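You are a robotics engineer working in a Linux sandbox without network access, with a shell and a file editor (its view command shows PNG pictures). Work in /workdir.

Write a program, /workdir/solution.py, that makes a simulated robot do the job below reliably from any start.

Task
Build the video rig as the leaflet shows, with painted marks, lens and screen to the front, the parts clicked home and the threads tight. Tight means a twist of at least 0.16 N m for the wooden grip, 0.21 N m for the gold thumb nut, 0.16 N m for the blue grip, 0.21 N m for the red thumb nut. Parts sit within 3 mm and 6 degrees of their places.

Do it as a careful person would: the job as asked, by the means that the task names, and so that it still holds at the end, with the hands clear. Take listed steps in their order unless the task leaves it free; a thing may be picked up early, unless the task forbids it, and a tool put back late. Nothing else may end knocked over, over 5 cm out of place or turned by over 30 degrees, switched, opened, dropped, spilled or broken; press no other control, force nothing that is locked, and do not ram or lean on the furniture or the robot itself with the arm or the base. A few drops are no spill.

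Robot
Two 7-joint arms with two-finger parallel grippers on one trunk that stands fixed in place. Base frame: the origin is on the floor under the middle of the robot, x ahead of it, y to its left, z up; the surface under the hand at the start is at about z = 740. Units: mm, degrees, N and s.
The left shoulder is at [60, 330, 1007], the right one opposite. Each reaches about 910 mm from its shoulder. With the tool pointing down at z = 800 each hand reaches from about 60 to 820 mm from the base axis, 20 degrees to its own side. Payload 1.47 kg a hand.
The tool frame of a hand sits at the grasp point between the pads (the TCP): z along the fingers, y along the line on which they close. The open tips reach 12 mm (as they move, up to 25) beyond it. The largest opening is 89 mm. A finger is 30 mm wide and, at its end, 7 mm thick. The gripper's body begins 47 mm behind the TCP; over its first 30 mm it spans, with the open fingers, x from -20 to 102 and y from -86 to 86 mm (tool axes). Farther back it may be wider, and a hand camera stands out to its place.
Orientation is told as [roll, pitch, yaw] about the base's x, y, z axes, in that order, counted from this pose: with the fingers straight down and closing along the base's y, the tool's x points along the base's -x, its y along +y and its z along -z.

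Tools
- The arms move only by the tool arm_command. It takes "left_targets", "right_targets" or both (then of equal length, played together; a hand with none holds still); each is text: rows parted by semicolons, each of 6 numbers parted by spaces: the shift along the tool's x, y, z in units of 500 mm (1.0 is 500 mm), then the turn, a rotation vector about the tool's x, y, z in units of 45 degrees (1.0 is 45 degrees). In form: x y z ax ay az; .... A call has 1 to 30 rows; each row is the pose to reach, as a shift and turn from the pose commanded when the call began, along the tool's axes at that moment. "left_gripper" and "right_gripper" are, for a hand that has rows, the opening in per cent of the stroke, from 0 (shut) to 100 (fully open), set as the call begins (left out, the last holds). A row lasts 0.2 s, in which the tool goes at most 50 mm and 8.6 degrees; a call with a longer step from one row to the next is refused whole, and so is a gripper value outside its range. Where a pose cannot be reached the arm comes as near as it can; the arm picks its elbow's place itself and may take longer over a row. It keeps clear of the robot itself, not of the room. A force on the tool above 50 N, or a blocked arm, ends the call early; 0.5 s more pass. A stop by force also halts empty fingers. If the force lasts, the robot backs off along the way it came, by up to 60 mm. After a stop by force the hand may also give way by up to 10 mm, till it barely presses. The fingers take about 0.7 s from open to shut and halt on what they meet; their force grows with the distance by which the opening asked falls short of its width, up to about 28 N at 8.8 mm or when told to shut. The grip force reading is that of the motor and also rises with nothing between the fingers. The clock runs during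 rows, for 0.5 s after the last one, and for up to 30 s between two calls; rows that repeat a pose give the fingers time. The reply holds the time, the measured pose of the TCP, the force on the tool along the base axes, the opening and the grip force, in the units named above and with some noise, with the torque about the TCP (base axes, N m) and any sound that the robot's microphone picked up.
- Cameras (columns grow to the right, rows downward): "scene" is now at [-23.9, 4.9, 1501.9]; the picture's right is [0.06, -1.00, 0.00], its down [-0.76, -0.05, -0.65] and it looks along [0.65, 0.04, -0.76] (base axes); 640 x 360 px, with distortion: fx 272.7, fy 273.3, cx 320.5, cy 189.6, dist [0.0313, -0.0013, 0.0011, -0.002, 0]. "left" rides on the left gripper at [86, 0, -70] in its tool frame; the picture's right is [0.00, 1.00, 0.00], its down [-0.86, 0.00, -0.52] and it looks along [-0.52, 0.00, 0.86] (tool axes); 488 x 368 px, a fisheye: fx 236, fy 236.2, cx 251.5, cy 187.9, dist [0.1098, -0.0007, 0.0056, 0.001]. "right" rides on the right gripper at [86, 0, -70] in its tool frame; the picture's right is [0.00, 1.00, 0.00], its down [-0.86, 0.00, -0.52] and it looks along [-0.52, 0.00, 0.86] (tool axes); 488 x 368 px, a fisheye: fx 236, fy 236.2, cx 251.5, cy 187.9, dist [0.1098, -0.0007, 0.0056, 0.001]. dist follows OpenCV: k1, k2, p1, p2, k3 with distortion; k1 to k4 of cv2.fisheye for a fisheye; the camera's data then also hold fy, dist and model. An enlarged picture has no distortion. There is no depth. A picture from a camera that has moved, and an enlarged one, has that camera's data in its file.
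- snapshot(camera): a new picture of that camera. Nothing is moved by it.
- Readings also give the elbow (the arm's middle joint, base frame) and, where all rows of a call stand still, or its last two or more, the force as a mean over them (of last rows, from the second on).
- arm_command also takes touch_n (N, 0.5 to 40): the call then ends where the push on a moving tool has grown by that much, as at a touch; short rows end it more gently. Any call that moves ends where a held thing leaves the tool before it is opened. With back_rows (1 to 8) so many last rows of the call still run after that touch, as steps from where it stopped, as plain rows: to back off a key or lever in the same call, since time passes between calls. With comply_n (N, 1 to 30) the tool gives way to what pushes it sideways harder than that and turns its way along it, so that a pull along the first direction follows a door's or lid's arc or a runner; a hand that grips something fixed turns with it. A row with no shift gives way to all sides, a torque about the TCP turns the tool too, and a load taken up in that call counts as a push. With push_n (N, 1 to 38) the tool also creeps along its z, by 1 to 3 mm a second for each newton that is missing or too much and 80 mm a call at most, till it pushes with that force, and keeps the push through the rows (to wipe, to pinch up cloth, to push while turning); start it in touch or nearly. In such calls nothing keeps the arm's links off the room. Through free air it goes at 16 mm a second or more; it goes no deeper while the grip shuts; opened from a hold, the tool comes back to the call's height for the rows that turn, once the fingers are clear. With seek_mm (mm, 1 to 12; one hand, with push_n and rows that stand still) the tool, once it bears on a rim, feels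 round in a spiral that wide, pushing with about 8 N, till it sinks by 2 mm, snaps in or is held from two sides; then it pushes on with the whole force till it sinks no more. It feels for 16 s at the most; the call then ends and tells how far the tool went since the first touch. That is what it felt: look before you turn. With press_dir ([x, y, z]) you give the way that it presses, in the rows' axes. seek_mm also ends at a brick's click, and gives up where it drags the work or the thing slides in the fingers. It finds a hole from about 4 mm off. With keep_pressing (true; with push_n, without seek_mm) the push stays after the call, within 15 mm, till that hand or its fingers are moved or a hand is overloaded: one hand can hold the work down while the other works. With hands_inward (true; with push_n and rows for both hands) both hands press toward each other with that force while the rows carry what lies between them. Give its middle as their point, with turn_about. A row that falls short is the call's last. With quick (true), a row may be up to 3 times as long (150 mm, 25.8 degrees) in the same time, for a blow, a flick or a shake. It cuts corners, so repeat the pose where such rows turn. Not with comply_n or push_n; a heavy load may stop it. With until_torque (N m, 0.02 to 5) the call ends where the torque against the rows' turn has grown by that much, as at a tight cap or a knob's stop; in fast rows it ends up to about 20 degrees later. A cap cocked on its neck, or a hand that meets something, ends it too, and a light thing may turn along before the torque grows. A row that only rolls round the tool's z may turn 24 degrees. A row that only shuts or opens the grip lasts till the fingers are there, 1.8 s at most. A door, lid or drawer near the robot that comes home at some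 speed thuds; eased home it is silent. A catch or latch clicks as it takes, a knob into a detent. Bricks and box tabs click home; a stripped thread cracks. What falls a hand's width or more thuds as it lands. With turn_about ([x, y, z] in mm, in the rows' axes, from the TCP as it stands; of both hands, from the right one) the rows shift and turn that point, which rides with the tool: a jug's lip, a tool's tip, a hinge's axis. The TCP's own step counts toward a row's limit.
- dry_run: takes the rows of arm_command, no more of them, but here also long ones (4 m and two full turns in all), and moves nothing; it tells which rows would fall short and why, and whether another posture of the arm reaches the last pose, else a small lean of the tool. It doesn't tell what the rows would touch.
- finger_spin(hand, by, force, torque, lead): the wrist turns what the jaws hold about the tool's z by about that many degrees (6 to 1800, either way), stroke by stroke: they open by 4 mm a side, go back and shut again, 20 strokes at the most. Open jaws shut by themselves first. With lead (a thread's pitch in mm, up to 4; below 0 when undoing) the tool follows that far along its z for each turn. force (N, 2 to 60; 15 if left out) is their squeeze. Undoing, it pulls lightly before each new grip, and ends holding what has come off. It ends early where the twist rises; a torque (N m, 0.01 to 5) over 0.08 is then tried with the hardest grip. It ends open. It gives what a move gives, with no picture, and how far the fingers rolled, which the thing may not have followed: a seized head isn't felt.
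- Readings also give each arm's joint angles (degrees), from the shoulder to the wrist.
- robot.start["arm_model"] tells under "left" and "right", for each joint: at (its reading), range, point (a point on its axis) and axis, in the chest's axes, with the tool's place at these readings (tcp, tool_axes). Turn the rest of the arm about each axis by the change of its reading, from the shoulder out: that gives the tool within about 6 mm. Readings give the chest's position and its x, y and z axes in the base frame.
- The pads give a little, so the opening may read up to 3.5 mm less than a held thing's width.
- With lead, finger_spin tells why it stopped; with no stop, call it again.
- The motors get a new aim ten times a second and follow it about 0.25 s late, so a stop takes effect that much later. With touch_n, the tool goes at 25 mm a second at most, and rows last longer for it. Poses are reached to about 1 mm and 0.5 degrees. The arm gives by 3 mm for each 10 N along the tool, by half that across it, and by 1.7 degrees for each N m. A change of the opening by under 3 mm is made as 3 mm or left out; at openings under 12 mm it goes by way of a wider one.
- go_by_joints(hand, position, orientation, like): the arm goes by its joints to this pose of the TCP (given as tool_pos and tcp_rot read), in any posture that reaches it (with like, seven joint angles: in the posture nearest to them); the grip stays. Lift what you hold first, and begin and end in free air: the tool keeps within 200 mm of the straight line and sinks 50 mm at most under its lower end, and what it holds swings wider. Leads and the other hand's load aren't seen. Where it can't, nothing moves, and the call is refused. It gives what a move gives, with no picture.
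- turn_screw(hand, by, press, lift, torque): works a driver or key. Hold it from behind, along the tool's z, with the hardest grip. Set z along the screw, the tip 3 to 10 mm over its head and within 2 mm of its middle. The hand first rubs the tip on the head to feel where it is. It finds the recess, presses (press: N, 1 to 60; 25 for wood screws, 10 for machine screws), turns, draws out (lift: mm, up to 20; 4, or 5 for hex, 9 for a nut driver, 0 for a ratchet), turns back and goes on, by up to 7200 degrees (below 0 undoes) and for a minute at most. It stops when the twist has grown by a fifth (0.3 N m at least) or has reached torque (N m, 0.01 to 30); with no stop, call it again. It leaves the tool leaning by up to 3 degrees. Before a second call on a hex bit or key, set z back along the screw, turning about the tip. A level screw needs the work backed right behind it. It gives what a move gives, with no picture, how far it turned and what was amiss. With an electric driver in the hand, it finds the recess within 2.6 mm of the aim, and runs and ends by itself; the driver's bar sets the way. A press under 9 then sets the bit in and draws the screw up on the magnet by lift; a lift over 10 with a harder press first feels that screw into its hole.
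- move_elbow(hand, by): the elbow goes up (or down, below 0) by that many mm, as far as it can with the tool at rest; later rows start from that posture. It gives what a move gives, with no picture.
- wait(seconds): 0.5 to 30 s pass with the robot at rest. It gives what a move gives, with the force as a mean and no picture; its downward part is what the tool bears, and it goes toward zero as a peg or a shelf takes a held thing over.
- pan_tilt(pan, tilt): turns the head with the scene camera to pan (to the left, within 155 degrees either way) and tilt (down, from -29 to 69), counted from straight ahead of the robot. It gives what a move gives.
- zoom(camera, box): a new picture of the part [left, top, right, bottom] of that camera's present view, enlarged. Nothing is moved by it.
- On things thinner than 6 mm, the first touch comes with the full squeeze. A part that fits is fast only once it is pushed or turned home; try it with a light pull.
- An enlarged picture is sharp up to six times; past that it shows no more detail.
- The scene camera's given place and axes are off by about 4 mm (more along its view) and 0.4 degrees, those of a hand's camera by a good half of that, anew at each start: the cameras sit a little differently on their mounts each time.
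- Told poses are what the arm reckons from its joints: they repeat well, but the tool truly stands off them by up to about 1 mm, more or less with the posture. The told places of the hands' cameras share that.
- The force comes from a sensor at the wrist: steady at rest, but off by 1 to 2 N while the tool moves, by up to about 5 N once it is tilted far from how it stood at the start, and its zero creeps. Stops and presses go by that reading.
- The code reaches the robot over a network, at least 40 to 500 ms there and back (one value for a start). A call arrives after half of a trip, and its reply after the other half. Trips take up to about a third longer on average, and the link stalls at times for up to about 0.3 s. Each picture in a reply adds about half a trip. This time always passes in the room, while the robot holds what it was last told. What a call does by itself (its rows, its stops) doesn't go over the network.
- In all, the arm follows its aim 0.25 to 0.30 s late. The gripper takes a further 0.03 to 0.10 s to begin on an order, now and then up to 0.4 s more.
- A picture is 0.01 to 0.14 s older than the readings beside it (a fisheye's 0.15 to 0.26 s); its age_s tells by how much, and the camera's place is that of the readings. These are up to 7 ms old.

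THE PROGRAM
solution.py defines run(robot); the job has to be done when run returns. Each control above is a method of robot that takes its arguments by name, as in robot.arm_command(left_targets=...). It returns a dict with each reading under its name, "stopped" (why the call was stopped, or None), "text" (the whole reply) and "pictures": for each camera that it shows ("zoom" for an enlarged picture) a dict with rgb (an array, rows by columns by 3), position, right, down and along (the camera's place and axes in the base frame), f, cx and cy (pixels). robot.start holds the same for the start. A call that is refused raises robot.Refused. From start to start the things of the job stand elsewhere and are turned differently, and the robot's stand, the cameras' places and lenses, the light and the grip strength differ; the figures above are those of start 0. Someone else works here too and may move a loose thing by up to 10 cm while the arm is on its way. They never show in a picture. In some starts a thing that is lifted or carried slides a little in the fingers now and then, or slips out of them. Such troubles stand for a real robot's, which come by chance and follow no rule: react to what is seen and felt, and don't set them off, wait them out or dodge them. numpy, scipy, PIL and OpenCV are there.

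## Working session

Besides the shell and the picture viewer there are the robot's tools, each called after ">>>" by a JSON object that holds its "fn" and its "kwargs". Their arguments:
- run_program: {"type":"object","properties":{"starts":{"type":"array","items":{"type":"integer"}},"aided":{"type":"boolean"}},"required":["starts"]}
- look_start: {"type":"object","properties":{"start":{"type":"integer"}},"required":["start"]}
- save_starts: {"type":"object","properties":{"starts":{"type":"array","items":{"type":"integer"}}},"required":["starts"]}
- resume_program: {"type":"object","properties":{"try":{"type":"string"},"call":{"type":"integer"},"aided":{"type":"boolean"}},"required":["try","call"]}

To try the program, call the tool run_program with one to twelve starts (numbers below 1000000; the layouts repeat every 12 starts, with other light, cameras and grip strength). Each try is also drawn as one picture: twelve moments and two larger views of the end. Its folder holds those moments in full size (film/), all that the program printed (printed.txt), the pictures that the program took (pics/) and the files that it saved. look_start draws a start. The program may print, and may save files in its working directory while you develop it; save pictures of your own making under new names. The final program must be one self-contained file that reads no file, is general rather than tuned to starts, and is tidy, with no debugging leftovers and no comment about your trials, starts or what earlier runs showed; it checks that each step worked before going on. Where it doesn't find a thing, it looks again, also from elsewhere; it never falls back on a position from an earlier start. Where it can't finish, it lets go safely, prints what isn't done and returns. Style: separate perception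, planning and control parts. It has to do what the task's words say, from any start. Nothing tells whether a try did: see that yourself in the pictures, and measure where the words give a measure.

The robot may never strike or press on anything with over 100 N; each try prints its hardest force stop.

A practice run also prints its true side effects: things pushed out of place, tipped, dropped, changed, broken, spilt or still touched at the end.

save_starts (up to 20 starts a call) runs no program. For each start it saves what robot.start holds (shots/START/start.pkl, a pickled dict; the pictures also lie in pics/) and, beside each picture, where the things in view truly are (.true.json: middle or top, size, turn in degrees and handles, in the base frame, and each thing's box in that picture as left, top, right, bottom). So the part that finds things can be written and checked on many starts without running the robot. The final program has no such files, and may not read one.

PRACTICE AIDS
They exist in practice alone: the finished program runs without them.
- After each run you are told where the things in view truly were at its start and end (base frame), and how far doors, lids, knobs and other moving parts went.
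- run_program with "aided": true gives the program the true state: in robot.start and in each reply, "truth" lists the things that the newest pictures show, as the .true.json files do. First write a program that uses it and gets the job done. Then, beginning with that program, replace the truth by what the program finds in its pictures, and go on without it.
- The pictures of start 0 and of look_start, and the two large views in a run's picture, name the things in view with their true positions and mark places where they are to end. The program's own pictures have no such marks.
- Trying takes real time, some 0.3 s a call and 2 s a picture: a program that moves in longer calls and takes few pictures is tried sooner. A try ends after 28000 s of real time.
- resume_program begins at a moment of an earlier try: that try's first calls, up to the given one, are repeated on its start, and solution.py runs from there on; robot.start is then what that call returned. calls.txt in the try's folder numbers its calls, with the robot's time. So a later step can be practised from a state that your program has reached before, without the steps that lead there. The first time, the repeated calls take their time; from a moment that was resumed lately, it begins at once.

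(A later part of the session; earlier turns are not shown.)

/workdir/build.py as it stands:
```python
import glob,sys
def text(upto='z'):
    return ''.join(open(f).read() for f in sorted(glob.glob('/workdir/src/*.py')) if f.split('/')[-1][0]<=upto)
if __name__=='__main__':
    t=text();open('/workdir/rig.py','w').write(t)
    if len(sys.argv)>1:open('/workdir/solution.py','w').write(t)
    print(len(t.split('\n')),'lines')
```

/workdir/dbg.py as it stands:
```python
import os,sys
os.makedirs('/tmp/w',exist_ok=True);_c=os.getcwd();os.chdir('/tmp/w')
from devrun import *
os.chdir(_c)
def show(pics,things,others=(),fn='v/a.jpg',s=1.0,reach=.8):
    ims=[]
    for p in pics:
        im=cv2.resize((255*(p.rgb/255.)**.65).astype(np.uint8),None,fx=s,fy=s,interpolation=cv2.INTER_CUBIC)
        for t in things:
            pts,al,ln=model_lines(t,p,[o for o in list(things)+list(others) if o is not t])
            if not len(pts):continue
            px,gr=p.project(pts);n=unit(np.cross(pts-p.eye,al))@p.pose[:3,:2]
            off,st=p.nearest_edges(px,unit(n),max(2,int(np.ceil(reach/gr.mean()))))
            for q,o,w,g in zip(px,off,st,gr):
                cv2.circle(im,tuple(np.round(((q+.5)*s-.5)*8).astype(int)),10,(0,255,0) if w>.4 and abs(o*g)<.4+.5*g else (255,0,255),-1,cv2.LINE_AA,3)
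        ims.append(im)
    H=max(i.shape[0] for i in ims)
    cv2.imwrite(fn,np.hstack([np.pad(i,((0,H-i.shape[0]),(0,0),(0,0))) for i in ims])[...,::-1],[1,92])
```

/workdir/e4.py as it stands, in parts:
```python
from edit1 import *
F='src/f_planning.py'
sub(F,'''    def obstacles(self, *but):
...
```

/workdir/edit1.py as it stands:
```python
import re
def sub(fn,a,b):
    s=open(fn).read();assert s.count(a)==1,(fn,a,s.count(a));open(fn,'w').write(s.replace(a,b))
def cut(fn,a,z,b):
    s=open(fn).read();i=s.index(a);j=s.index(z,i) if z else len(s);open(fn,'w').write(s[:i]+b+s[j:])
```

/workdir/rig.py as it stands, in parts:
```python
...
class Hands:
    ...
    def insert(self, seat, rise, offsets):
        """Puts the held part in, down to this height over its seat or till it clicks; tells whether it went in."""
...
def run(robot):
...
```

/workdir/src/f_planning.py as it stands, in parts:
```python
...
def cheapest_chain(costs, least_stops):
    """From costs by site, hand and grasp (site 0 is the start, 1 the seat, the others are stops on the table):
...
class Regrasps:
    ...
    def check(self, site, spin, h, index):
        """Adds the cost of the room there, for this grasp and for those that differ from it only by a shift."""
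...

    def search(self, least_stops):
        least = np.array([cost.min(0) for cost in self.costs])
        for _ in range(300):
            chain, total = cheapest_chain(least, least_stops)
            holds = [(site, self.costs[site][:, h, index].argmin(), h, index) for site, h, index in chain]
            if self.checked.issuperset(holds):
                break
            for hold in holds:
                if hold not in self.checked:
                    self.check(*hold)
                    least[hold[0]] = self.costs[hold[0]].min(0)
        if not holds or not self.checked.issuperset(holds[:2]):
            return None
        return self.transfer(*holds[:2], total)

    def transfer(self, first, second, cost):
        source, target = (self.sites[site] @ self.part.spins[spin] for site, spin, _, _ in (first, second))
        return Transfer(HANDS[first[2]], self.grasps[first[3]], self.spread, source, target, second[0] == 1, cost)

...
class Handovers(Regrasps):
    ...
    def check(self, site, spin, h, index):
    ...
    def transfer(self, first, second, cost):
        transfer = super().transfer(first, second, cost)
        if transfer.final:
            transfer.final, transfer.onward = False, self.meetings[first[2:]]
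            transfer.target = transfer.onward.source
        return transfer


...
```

```bash
cd /workdir; cat src/b_parts.py
```

```text
# ======================================================================================================
# The kit
# ======================================================================================================

FRONT_X, STUD_X, STUD_Y, SHOE_Y = -48.6, 45.0, 97.2, 161.0
MAT_THICKNESS = 8.0


def disc(axis, middle, place, radius, colour, sides=24):
    return barrel(axis, middle, [(place, radius)], colour, sides)


def shoe(x, y, zs, outer, colour):
    return socket(span(outer, x), span(outer, y), zs, span(15, x), span(15, y), 0.0, colour)


def foot(height):
    return box(span(13.6), span(13.6), (0, height), None)


def plate_model():
    pieces = box(span(168), span(238), (0, 12), "steel")
    for x, depth, width, top in ((FRONT_X, 52.8, 77.0, 18.8), (STUD_X, 43.0, 57.2, 16.8)):
        pieces += socket(span(depth + 7.6, x), span(width + 7.6), (12, top), span(depth, x), span(width), 0.0, "black")
    for side in (1, -1):
        pieces += barrel(2, (STUD_X, side * STUD_Y), [(12, 3), (25, 3)], None, 12)
        for x, y in itertools.product(range(-70, 70, 15), (60, 75, 90, 105)):
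            if y < 80 or x < 25:
                pieces += disc(2, (x, side * y), 12.5, 2.7, "black", 8)
    return pieces


def holder_model():
    pieces = box(span(51.5), span(75.8), (0, 8), "black") + box((-25.75, -22.5), span(55.8), (8, 15.6), "yellow")
    for side in (1, -1):
        pieces += box(span(51.5), (side * 32.5, side * 37.9), (8, 77.5), "black")
        for rib in ((-25.75, -20.5), (-14.5, -3), (3, 14.5), (20.5, 25.75)):
            pieces += box(rib, (side * 27.9, side * 32.5), (8, 77.5), "black")
    return pieces


def release_model():
    return (box(span(41.6), span(55.6), (0, 13.7), "red") + box(span(13.8), span(19.6), (13.7, 18.6), None)
            + box([-21.2], span(16), (6, 11), "white")
            + box(span(34), (15, 25), [13.9], "black") + box(span(34), (-25, -15), [13.9], "black"))


def camera_model():
    depth = span(39.8)
    prism = np.vstack([box((-22.8, 20.8), span(36.8), [65], None)[0][0], box((-17, 20.8), span(27.4), [79.7], None)[0][0]])
    return (box(depth, span(111.7), (0, 4), "black") + box(depth, span(111.7), (4, 30), "white")
            + socket(depth, (0, 55.85), (30, 65), span(16, 4), span(31, 37), 0.0, "white")
            + socket(depth, (-55.85, 0), (30, 65), span(3.4, 4), span(24.8, -38), 0.0, "white")
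            + [(prism, "white")] + shoe(1, 0, (79.7, 85.3), 19.5, None)
            + barrel(0, (0, 34.4), [(-19.9, 25), (-61.5, 25)], "black")
            + barrel(2, (-22, 43), [(1, 9), (4, 12), (55, 12), (61, 7)], "black", 16)
            + box([20.1], span(76), (12, 58), None))


def card_model(size, colour):
    return box(span(size[0]), span(size[1]), (0, size[2]), colour)


def tabbed_model(size, tab, colour):
    return card_model(size, colour) + box(span(size[0]), span(tab[0]), (size[2], tab[1]), colour)


def filter_model(colour):
    glass = disc(0, (0, 39.6), -2.5, 25.3, None) + disc(0, (0, 39.6), 2.5, 25.3, None)
    return tabbed_model((4.8, 63.6, 73.4), (25.5, 91.4), colour) + glass


def hood_model():
    a = np.arange(32) * np.pi / 16
    c, s = np.cos(a), np.sin(a)
    mouth = 36 * (np.abs(c) ** 3.6 + np.abs(s) ** 3.6) ** (-1 / 3.6)
    flare = np.vstack([np.c_[0 * a - 12, 25.7 * c, 39.8 + 25.7 * s], np.c_[0 * a - 38, mouth * c, 39.8 + mouth * s]])
    return (tabbed_model((4.8, 63.6, 73.5), (25.5, 85.5), "black") + [(flare, "black")]
            + barrel(0, (0, 39.8), [(-12, 25.7), (-2.4, 25.7)], "black") + disc(0, (0, 39.8), 2.5, 23.3, None))


def level_model():
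    return (box(span(20.6), span(20.6), (6, 21.7), "lime") + box(span(13.6), span(13.6), (0, 6), None)
            + disc(2, (0, 0), 21.8, 6.1, None, 16))


def grip_model(colour):
    return (barrel(2, (0, 0), [(0, 12.3), (17, 12.3)], None)
            + barrel(2, (0, 0), [(17, 12.8), (28, 14.9), (108, 14.9), (119, 13)], colour)
            + barrel(2, (0, 0), [(119, 12.5), (125, 12.5)], None) + barrel(2, (0, 0), [(125, 3), (146, 3)], None, 12))


def bar_model():
    pieces = box(span(28), span(360), (0, 9.6), "steel")
    for y in (-SHOE_Y, 0, SHOE_Y):
        pieces += shoe(0, y, (9.6, 22.5), 22, "black")
    for side in (1, -1):
        marks = (side * 21, side * 75.5)
        pieces += disc(2, (0, side * STUD_Y), 9.7, 5, None, 16) + box((-14, -6.3), marks, [9.7], "red")
        pieces += box([-14.1], marks, (1, 9.6), "red")
    return pieces


def nut_model(colour):
    return (barrel(2, (0, 0), [(4, 14.7), (14.7, 14.7)], colour) + barrel(2, (0, 0), [(0, 10), (4, 10)], colour)
            + disc(2, (0, 0), 14.8, 4.3, None, 16) + disc(2, (0, 0), -0.1, 4.3, None, 16))


def mount_model():
    return (socket(span(58), span(30.5), (21.8, 28.4), span(51), span(23), 0.0, "red") + foot(18.3)
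            + box(span(58), span(30.5), (18.3, 21.8), "red") + box([-29.3], span(16), (20.5, 26), "white"))


def light_model():
    pieces = (socket(span(33.5), span(75.4), (30, 67.6), span(15.7, 4), span(41), 0.0, "grey") + foot(18.4)
              + box(span(33.5), span(75.4), (18.4, 30), "grey") + box((-25.3, -16.75), span(75.4), (18.4, 21.2), "grey")
              + box([-17], span(61), (22, 63), "leds"))
    for side in (1, -1):
        pieces += box((-22.2, -16.75), (side * 33.6, side * 37.7), (21.2, 67.6), "grey")
        pieces += box((-25.3, -22.2), (side * 30, side * 37.7), (21.2, 67.6), "grey")
    return pieces


def monitor_model():
    return box(span(15.8), span(86.3), (18.6, 74.8), "grey") + box([-8.1], span(78), (24, 70.3), "screen") + foot(18.6)


def mic_model():
    axis = (0, 16.9)
    return (box(span(49), span(20.5), (0, 25.4), "metal") + barrel(0, axis, [(24.5, 10.4), (50.7, 10.4)], "metal")
            + barrel(0, axis, [(-33.5, 7), (-24.5, 7)], "black") + box(span(10.2, 9.3), span(6.4), [25.7], "black")
            + barrel(0, axis, [(-63.1, 7), (-61, 11.4), (-56, 14.9), (-37, 14.9), (-33.5, 11.3)], "grey"))


@dataclass(eq=False)
class Part:
    """A kind of thing, and how it goes into the rig."""
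    name: str
    model: list
    parent: str = None
    seat: tuple = (0, 0, 0)     # its place in the parent's frame
    entry: float = 0.0          # how far it goes into or over its parent
    joint: str = "click"        # "click", "thread" or "slide"
    turns: int = 1              # in how many turns about z it looks the same
    press: tuple = ()           # the point on its top where it is pressed home
    mark: tuple = None          # the box of the mark on its front, its colour (None: any contrast) and its share of the box
    tight: float = 0.0          # the twist that its thread needs
    travel: float = 0.0         # how far its thread draws it down
    tender: tuple = ()          # faces (axis, place) that are not to be gripped
    give: float = 0.4           # the pads bear on what lies this near to a face
    fixed: bool = False         # it is always found upright

    @cached_property
    def shape(self):
        return Shape(self.model)

    @cached_property
    def bulk(self):
        """Its centre of mass and a guess of its weight."""
        axes = [np.linspace(a, b, 25)[1::2] for a, b in zip(self.shape.low, self.shape.high)]
        grid = np.array(list(itertools.product(*axes)))
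        inside = self.shape.distance(grid) < 0
        return grid[inside].mean(0), inside.mean() * np.prod(self.shape.high - self.shape.low) * 1e-5

    @cached_property
    def spins(self):
        """The turns that leave it as it is."""
        return pose(R=rot(np.outer(np.arange(self.turns) * 360 / self.turns, Z)))

    def _similar(self, turns, same, slack, share):
        """Those of the turns about its middle that change its form by little; none of them repeats another."""
        found = []
        for T in turned(np.eye(4), turns, self.shape.middle):
            known = np.array([np.eye(4)] + found)[:, None, None] @ np.array(same)[:, None] @ self.spins
            if gap(known, T)[1].min() > 20 and np.mean(self.shape.distance(apply(T, self.shape.skin)) > slack) < share:
                found.append(T)
        return found

    @cached_property
    def twins(self):
        """The half turns after which only its mark tells the difference; no turn comes first."""
        return [np.eye(4)] + (self._similar(180 * np.array([Z, X, Y]), [np.eye(4)], 1, 0.06) if self.mark else [])

    @cached_property
    def lookalikes(self):
        """The turns after which it could be taken for itself at a glance."""
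        return self._similar(Rotation.create_group("O").as_rotvec(degrees=True), self.twins, 4, 0.2)

    @cached_property
    def mark_place(self):
        return np.array([np.mean(limits) for limits in self.mark[0]])

    @cached_property
    def mark_normal(self):
        return -X if len(self.mark[0][0]) == 1 else Z

    @cached_property
    def faces(self):
        """The ways in which it can lie: its downward direction, and the lean in degrees that topples it."""
        if self.fixed:
            return [(-Z, 90.0)]
        vertices, centre = self.shape.vertices, self.bulk[0]
        found = []
        for *down, offset in np.unique(ConvexHull(vertices).equations.round(4) + 0.0, axis=0):
            R = frame_along(down)
            base = (vertices[vertices @ down + offset > -0.3] - centre) @ R
            room = -ConvexHull(base[:, :2], qhull_options="QJ").equations[:, 2].max()
            found.append((np.array(down), np.degrees(np.arctan2(room, base[:, 2].max()))))
        faces = []
        for down, lean in sorted(found, key=lambda face: -face[1]):
            if lean > 2 and all(angle(self.spins[:, :3, :3] @ down, other).min() > 14 for other, _ in faces):
                faces.append((down, lean))
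        return faces


def label(size):
    return ([-size[0] / 2], span(size[1] * 0.6), (size[2] - 16, size[2] - 6)), None, 0.15


ORANGE, TEAL, CARD = (14.6, 29.7, 43.7), (14.4, 39.5, 47.5), (2.1, 23.8, 31.7)
ROUND = 24
PLATE = Part("base plate", plate_model(), fixed=True)
KIT = [
    Part("filter holder", holder_model(), "base plate", (FRONT_X, 0, 12), 7.5,
         press=(0, 0, 8), mark=(([-25.75], span(50), (9, 14.5)), "yellow", 0.9)),
    Part("release plate", release_model(), "base plate", (STUD_X, 0, 12), 5.5,
         press=(0, 0, 19), mark=(([-21.2], span(13), (7, 10)), "white", 0.9)),
    Part("camera", camera_model(), "release plate", (0, 0, 14), 5, press=(1, 0, 86)),
    Part("orange battery", card_model(ORANGE, "orange"), "camera", (4, 37, 35.7), 29.3,
         turns=2, press=(0, 0, 44), mark=label(ORANGE)),
    Part("bubble level", level_model(), "camera", (1, 0, 80), 6, turns=4, press=(0, 0, 22)),
    Part("memory card", card_model(CARD, "blue"), "camera", (4, -38, 43), 22,
         turns=2, press=(0, 0, 32), mark=label(CARD)),
    Part("purple filter", filter_model("purple"), "filter holder", (17.5, 0, 8), 70, "slide", turns=2, press=(0, 0, 92)),
    Part("yellow filter", filter_model("yellow"), "filter holder", (0, 0, 8), 70, "slide", turns=2, press=(0, 0, 92)),
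    Part("lens hood", hood_model(), "filter holder", (-17.5, 0, 8), 70, "slide",
         press=(0, 0, 86), tender=[(0, -38.0)], give=1.3),
    Part("wooden grip", grip_model("brown"), "base plate", (STUD_X, STUD_Y, 12.5), 12.5, "thread", ROUND, tight=0.16, travel=6),
    Part("blue grip", grip_model("blue"), "base plate", (STUD_X, -STUD_Y, 12.5), 12.5, "thread", ROUND, tight=0.16, travel=6),
    Part("top bar", bar_model(), "base plate", (STUD_X, 0, 137.7), 20.5, "slide",
         press=(0, 0, 23), mark=(((-13, -7.5), (25, 72), [9.7]), "red", 0.9)),
    Part("gold thumb nut", nut_model("gold"), "top bar", (0, STUD_Y, 10), 11.3, "thread", ROUND, tight=0.21, travel=8),
    Part("red thumb nut", nut_model("red"), "top bar", (0, -STUD_Y, 10), 11.3, "thread", ROUND, tight=0.21, travel=8),
    Part("mic mount", mount_model(), "top bar", (0, SHOE_Y, 10), 13,
         press=(0, 0, 22), mark=(([-29.3], span(12), (21.5, 25)), "white", 0.9)),
    Part("LED light", light_model(), "top bar", (0, 0, 10), 13, press=(0, 0, 68)),
    Part("monitor", monitor_model(), "top bar", (0, -SHOE_Y, 10), 13,
         press=(0, 0, 75), mark=(([-8.1], span(60), (20.3, 29)), None, 0.25)),
    Part("diffuser", tabbed_model((3.9, 65.4, 45), (23.5, 61.5), "white"), "LED light", (-19.5, 0, 21.2), 46, "slide",
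         turns=2, press=(0, 0, 62)),
    Part("teal battery", card_model(TEAL, "teal"), "LED light", (4, 0, 33.6), 34,
         turns=2, press=(0, 0, 48), mark=label(TEAL)),
    Part("microphone", mic_model(), "mic mount", (0, 0, 21.8), 6.6, press=(0, 0, 26),
         tender=[(0, -63.1), (1, 14.9), (2, 31.8)]),
]
PARTS = {part.name: part for part in [PLATE] + KIT}
BAR = PARTS["top bar"]
LEAFLET = Part("leaflet", [(np.array([(x, y, z) for y in span(425) for x, z in ((0, 0), (160, 0), (160, 260))], float), "white")],
               fixed=True)
```

```bash
cd /workdir; ps aux | grep p3.py | head -2; tail -n +4 /tmp/a.txt; pkill -f p3.py
cat > /tmp/e.py <<'E'
import sys;sys.path.insert(0,'/workdir')
from edit1 import *
f='src/f_planning.py'
cut(f,'    def search(self, least_stops):','    def transfer(self, first, second, cost):\n        source','''    def cheapest(self, costs, least, least_stops):
        chain, total = cheapest_chain(least, least_stops)
        return [(site, costs[site][:, h, index].argmin(), h, index) for site, h, index in chain], total

    def search(self, least_stops):
        """The first transfer of the cheapest chain in which there is room for every hold, or None."""
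        least = np.array([cost.min(0) for cost in self.costs])
        for _ in range(200):
            holds, total = self.cheapest(self.costs, least, least_stops)
            if self.checked.issuperset(holds):
                break
            for hold in holds:
                if hold not in self.checked:
                    self.check(*hold)
                    least[hold[0]] = self.costs[hold[0]].min(0)
        else:
            sure = [np.full_like(cost, np.inf) for cost in self.costs]
            for site, *hold in self.checked:
                sure[site][*hold] = self.costs[site][*hold]
            holds, total = self.cheapest(sure, np.array([cost.min(0) for cost in sure]), least_stops)
        return self.transfer(*holds[:2], total) if holds else None

''')
sub(f,"sure[site][*hold] = self.costs[site][*hold]","sure[site][tuple(hold)] = self.costs[site][tuple(hold)]")
E
python3 /tmp/e.py; python3 build.py; timeout 500 python3 -c "
import cProfile,pstats,sys,runpy
sys.argv=['p3.py','runs/021_start12/ck_00.pkl','1','12']
cProfile.run('runpy.run_path(\"p3.py\",run_name=\"__main__\")','/tmp/prof')
pstats.Stats('/tmp/prof').sort_stats('cumtime').print_stats(25)" | cut -c1-170
```

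```text
agent     6223  0.0  0.0   4320  2676 ?        S    04:07   0:00 grep p3.py
teal bat -1+0+0 ry40 30/60 (9)>ly40 0/0 | +0-1+0 rx14 30/30 (10)>lx14 60/30 18s | +0+0+1 lx14 45/45 (12)>rx14 60/30 11s | +0+0-1 ly40 0/0 (2)
3068 lines
gold thu +0+0+1 NONE@(452.3 -61.3) 10s | +0+0-1 rx29 30/30 (9)>lx29 0/0 9s | -1-1+0 NONE@(382.3 -81.8) 43s
Sun Dec 27 04:08:41 2026    /tmp/prof

         5170116 function calls (4883135 primitive calls) in 63.604 seconds

   Ordered by: cumulative time
   List reduced from 2681 to 25 due to restriction <25>

   ncalls  tottime  percall  cumtime  percall filename:lineno(function)
    526/1    0.013    0.000   63.605   63.605 {built-in method builtins.exec}
        1    0.000    0.000   63.605   63.605 <string>:1(<module>)
        1    0.000    0.000   63.605   63.605 <frozen runpy>:269(run_path)
        1    0.000    0.000   63.601   63.601 <frozen runpy>:91(_run_module_code)
        1    0.000    0.000   63.601   63.601 <frozen runpy>:65(_run_code)
        1    0.002    0.002   63.601   63.601 p3.py:1(<module>)
        4    0.020    0.005   61.452   15.363 /workdir/rig.py:1990(plan_transfer)
       10    0.033    0.003   59.870    5.987 /workdir/rig.py:1914(first_transfer)
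       27    0.055    0.002   42.057    1.558 /workdir/rig.py:1892(search)
     1424    0.170    0.000   32.492    0.023 /workdir/rig.py:1968(check)
49193/32105    0.155    0.000   31.739    0.001 {built-in method builtins.min}
    14400    0.056    0.000   22.786    0.002 /workdir/rig.py:1930(hands_apart)
    43200    0.505    0.000   22.632    0.001 /workdir/rig.py:1932(<genexpr>)
    40000   19.293    0.000   20.119    0.001 /workdir/rig.py:1509(box_gaps)
     1238    1.639    0.001   17.396    0.014 /workdir/rig.py:1742(hold_costs)
      670    0.234    0.000   14.928    0.022 /workdir/rig.py:1875(check)
     4308    0.078    0.000   11.389    0.003 /workdir/rig.py:1759(table_cost)
    12816    0.040    0.000    8.977    0.001 /workdir/rig.py:1763(<genexpr>)
     8652    5.519    0.001    8.874    0.001 /workdir/rig.py:1544(room)
     9256    0.625    0.000    7.448    0.001 /workdir/rig.py:569(reaches)
     2476    0.720    0.000    6.645    0.003 /workdir/rig.py:1737(posture_costs)
   229307    6.596    0.000    6.596    0.000 {method 'reduce' of 'numpy.ufunc' objects}
    20404    3.071    0.000    6.394    0.000 /workdir/rig.py:559(posture)
    26505    0.708    0.000    4.901    0.000 /workdir/rig.py:83(angle)
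```

```bash
cd /workdir; cat src/e_tracking.py; cat dbg.py
```

```text
# ======================================================================================================
# Perception: keeping track of things
# ======================================================================================================

MARK_UNKNOWN, MARK_INFERRED, MARK_SEEN = range(3)


def recheck(thing, fresh, earlier, ground, others):
    """A loose thing as fresh views show it at about the same place, or None; earlier views help unless it has moved."""
    for views in [fresh + earlier] * bool(earlier) + [fresh]:
        best = reconsider(thing, views, ground, others, 1.12)
        latest = best if views is fresh else best and sighting_at(thing.part, best.thing.pose, fresh, ground, others, 0.4)
        if latest and latest.quality > max(0.5, best.quality - 0.22) and np.less(gap(latest.thing.pose, best.thing.pose), (4, 5)).all():
            return Thing(thing.part, latest.thing.pose, tuple(view.picture for view in showing(latest.thing, views))[:7])
    return None


def facing(thing, views, others):
    """Of the poses that differ only by the place of its mark, the one that the views bear out; and how sure that is."""
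    poses = thing.pose @ thing.part.twins
    shown = np.array([mark_shown(Thing(thing.part, T), views, others) for T in poses])
    best = shown.argmax() if shown.max() > shown[0] + 0.2 else 0
    lead = shown[best] - np.delete(shown, best).max(initial=-1)
    return poses[best], MARK_SEEN if shown[best] > 0.5 else MARK_INFERRED if lead > 0.45 else MARK_UNKNOWN


def colour_areas(thing, views, others):
    """How much of the thing's faces in view has its colours, and how much is in view."""
    shape, areas = thing.part.shape, np.zeros(2)
    for view in views:
        picture = view.picture
        points, piece, area = shape.surface(frame_along(apply(inv(thing.pose), picture.eye) - shape.middle), shape.radius / 16, True)
        points = apply(thing.pose, points)
        seen = picture.shows(points)
        seen[seen] = unhidden(points[seen], picture.eye, others)
        pixels, colours = np.round(picture.project(points[seen])[0]).astype(int), np.array(shape.colours, object)[piece[seen]]
        for colour in set(colours) - {None}:
            own = pixels[colours == colour]
            areas += area * np.array([np.sum(view.distance(colour, (own[:, 1], own[:, 0]), 0.055) < 16), len(own)])
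    return areas


def colours_shown(thing, views, others):
    alike, area = colour_areas(thing, views, others)
    return alike / (area + 10)


def fit_in_hand(thing, tool, views, others):
    """A guess of a held thing, fitted to the views; it may have slid or swung between the pads."""
    part, frame = thing.part, tool @ pose(12 * Z)
    firm, loose, scale = [1.2, 0.4, 1.2, 0.8, 2.5, 0.8], [4, 0.4, 4, 0.8, 6, 0.8], 0.2 * part.shape.radius + 2
    steps = np.random.default_rng(0).normal(0, 1, (1500, 6)) * [5, 0, 5, 0, 11, 0]
    poses = Guess([thing], loose, frame).motion(steps) @ thing.pose
    area, length, _, lines = agreement(part, poses, views)
    likely = [T for _, T in distinct(part, zip(area / scale + length - 0.1 * lines, poses), 3, 6)]
    rated = []
    for favour, spread, T in [(1.12, firm, thing.pose), (1.05, loose, thing.pose)] + [(1.0, loose, T) for T in likely]:
        guess = Guess([Thing(part, T)], spread, frame)
        fit_edges([guess], [view.picture for view in views], others, (4, 3, 2, 1.3, 0.8))
        alike, area = colour_areas(guess.things[0], views, others)
        rated.append((favour * ((2.5 * alike - 1.5 * area) / scale + 2 * guess.seen * (guess.support - 0.4)), guess))
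    return max(rated, key=lambda pair: pair[0])[1]


def fit_rig(scene, pictures, others):
    """Fits the rig as one body, if it is about where it was; tells whether it is."""
    plate, guesses = scene.rig[PLATE].pose, []
    for offset in itertools.product((0, -6, 6), (0, -6, 6), [0]):
        things = [Thing(thing.part, shifted(thing.pose, offset)) for thing in scene.rig.values()]
        guesses.append(Guess(things, [4, 4, 0.3, 0.1, 0.1, 1.5], plate))
        fit_edges(guesses[-1:], pictures, others, (4, 3, 2, 1.3, 0.8))
        if guesses[-1].support > 0.62:
            break
    best = max(guesses, key=lambda guess: guess.support - 0.02 * min(np.linalg.norm(guess.moved[:2]), 6))
    found = best.support > 0.3 + 0.03 * min(np.linalg.norm(best.moved[:2]), 6)
    if found:
        scene.move_rig(best.pose)
    return found


def fit_pair(held, parent, pictures, others):
    """Fits a guess of a part together with the thing that takes it, so that their relation is exact; returns its seat."""
    seat = parent.pose @ pose(held.things[0].part.seat)
    holder = Guess([parent], [0.8, 0.8, 0.5, 0.3, 0.3, 0.7], seat)
    fit_edges([held, holder], pictures, others, (1.6, 1.2, 0.8, 0.8))
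    return holder.pose @ pose(held.things[0].part.seat)


def fit_at_seat(thing, seat, views, others):
    """A guess of a part that was left in this pose at its seat, and may have sunk in; None if it is not seen there."""
    part, rated = thing.part, []
    seats = seat @ part.spins
    seat = seats[gap(seats, thing.pose)[1].argmin()]
    top = np.clip(thing.pose[2, 3] - seat[2, 3], 0, part.entry)
    starts = [shifted(seat, height * Z) for height in np.arange(0, top + 5, 4)] + [thing.pose]
    for favour, spread, T in [(0.05, [0.8, 0.8, 0.6, 1, 1, 1], seat)] + [(0, [1.5, 1.5, 3, 2, 2, 2], T) for T in starts]:
        guess = Guess([Thing(part, T)], spread)
        fit_edges([guess], [view.picture for view in views], others, (3, 2, 1.3, 0.8))
        shown = colours_shown(guess.things[0], views, others)
        if min(guess.support, shown) > 0.45:
            rated.append((guess.support + shown + favour, guess))
    rating, guess = max(rated, key=lambda pair: pair[0], default=(0, None))
    return guess if rating > 1.1 else None


def misfit(thing, seat):
    """How far a part is beside its seat and above it, and by how many degrees it is turned."""
    part = thing.part
    turn = angle(thing.pose[:3, 2], seat[:3, 2]) if part.turns == ROUND else gap(seat @ part.spins, thing.pose)[1].min()
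    return np.linalg.norm(thing.pose[:2, 3] - seat[:2, 3]), thing.pose[2, 3] - seat[2, 3], turn


def in_mouth(thing, seat):
    """Whether a part sits in its seat, so that a push or a turn would drive it home."""
    return np.less(misfit(thing, seat), (3.5, (thing.part.entry + thing.part.travel) / (1 + bool(thing.part.travel)) + 1, 7)).all()


def whole_rig(scene):
    """What has been built so far as one part, in the base plate's frame."""
    back = inv(scene.rig[PLATE].pose)
    return Part("rig", [(apply(back @ thing.pose, points), colour)
                        for thing in scene.rig.values() for points, colour in thing.part.model], fixed=True)
import os,sys
os.makedirs('/tmp/w',exist_ok=True);_c=os.getcwd();os.chdir('/tmp/w')
from devrun import *
os.chdir(_c)
def show(pics,things,others=(),fn='v/a.jpg',s=1.0,reach=.8):
    ims=[]
    for p in pics:
        im=cv2.resize((255*(p.rgb/255.)**.65).astype(np.uint8),None,fx=s,fy=s,interpolation=cv2.INTER_CUBIC)
        for t in things:
            pts,al,ln=model_lines(t,p,[o for o in list(things)+list(others) if o is not t])
            if not len(pts):continue
            px,gr=p.project(pts);n=unit(np.cross(pts-p.eye,al))@p.pose[:3,:2]
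            off,st=p.nearest_edges(px,unit(n),max(2,int(np.ceil(reach/gr.mean()))))
            for q,o,w,g in zip(px,off,st,gr):
                cv2.circle(im,tuple(np.round(((q+.5)*s-.5)*8).astype(int)),10,(0,255,0) if w>.4 and abs(o*g)<.4+.5*g else (255,0,255),-1,cv2.LINE_AA,3)
        ims.append(im)
    H=max(i.shape[0] for i in ims)
    cv2.imwrite(fn,np.hstack([np.pad(i,((0,H-i.shape[0]),(0,0),(0,0))) for i in ims])[...,::-1],[1,92])
```

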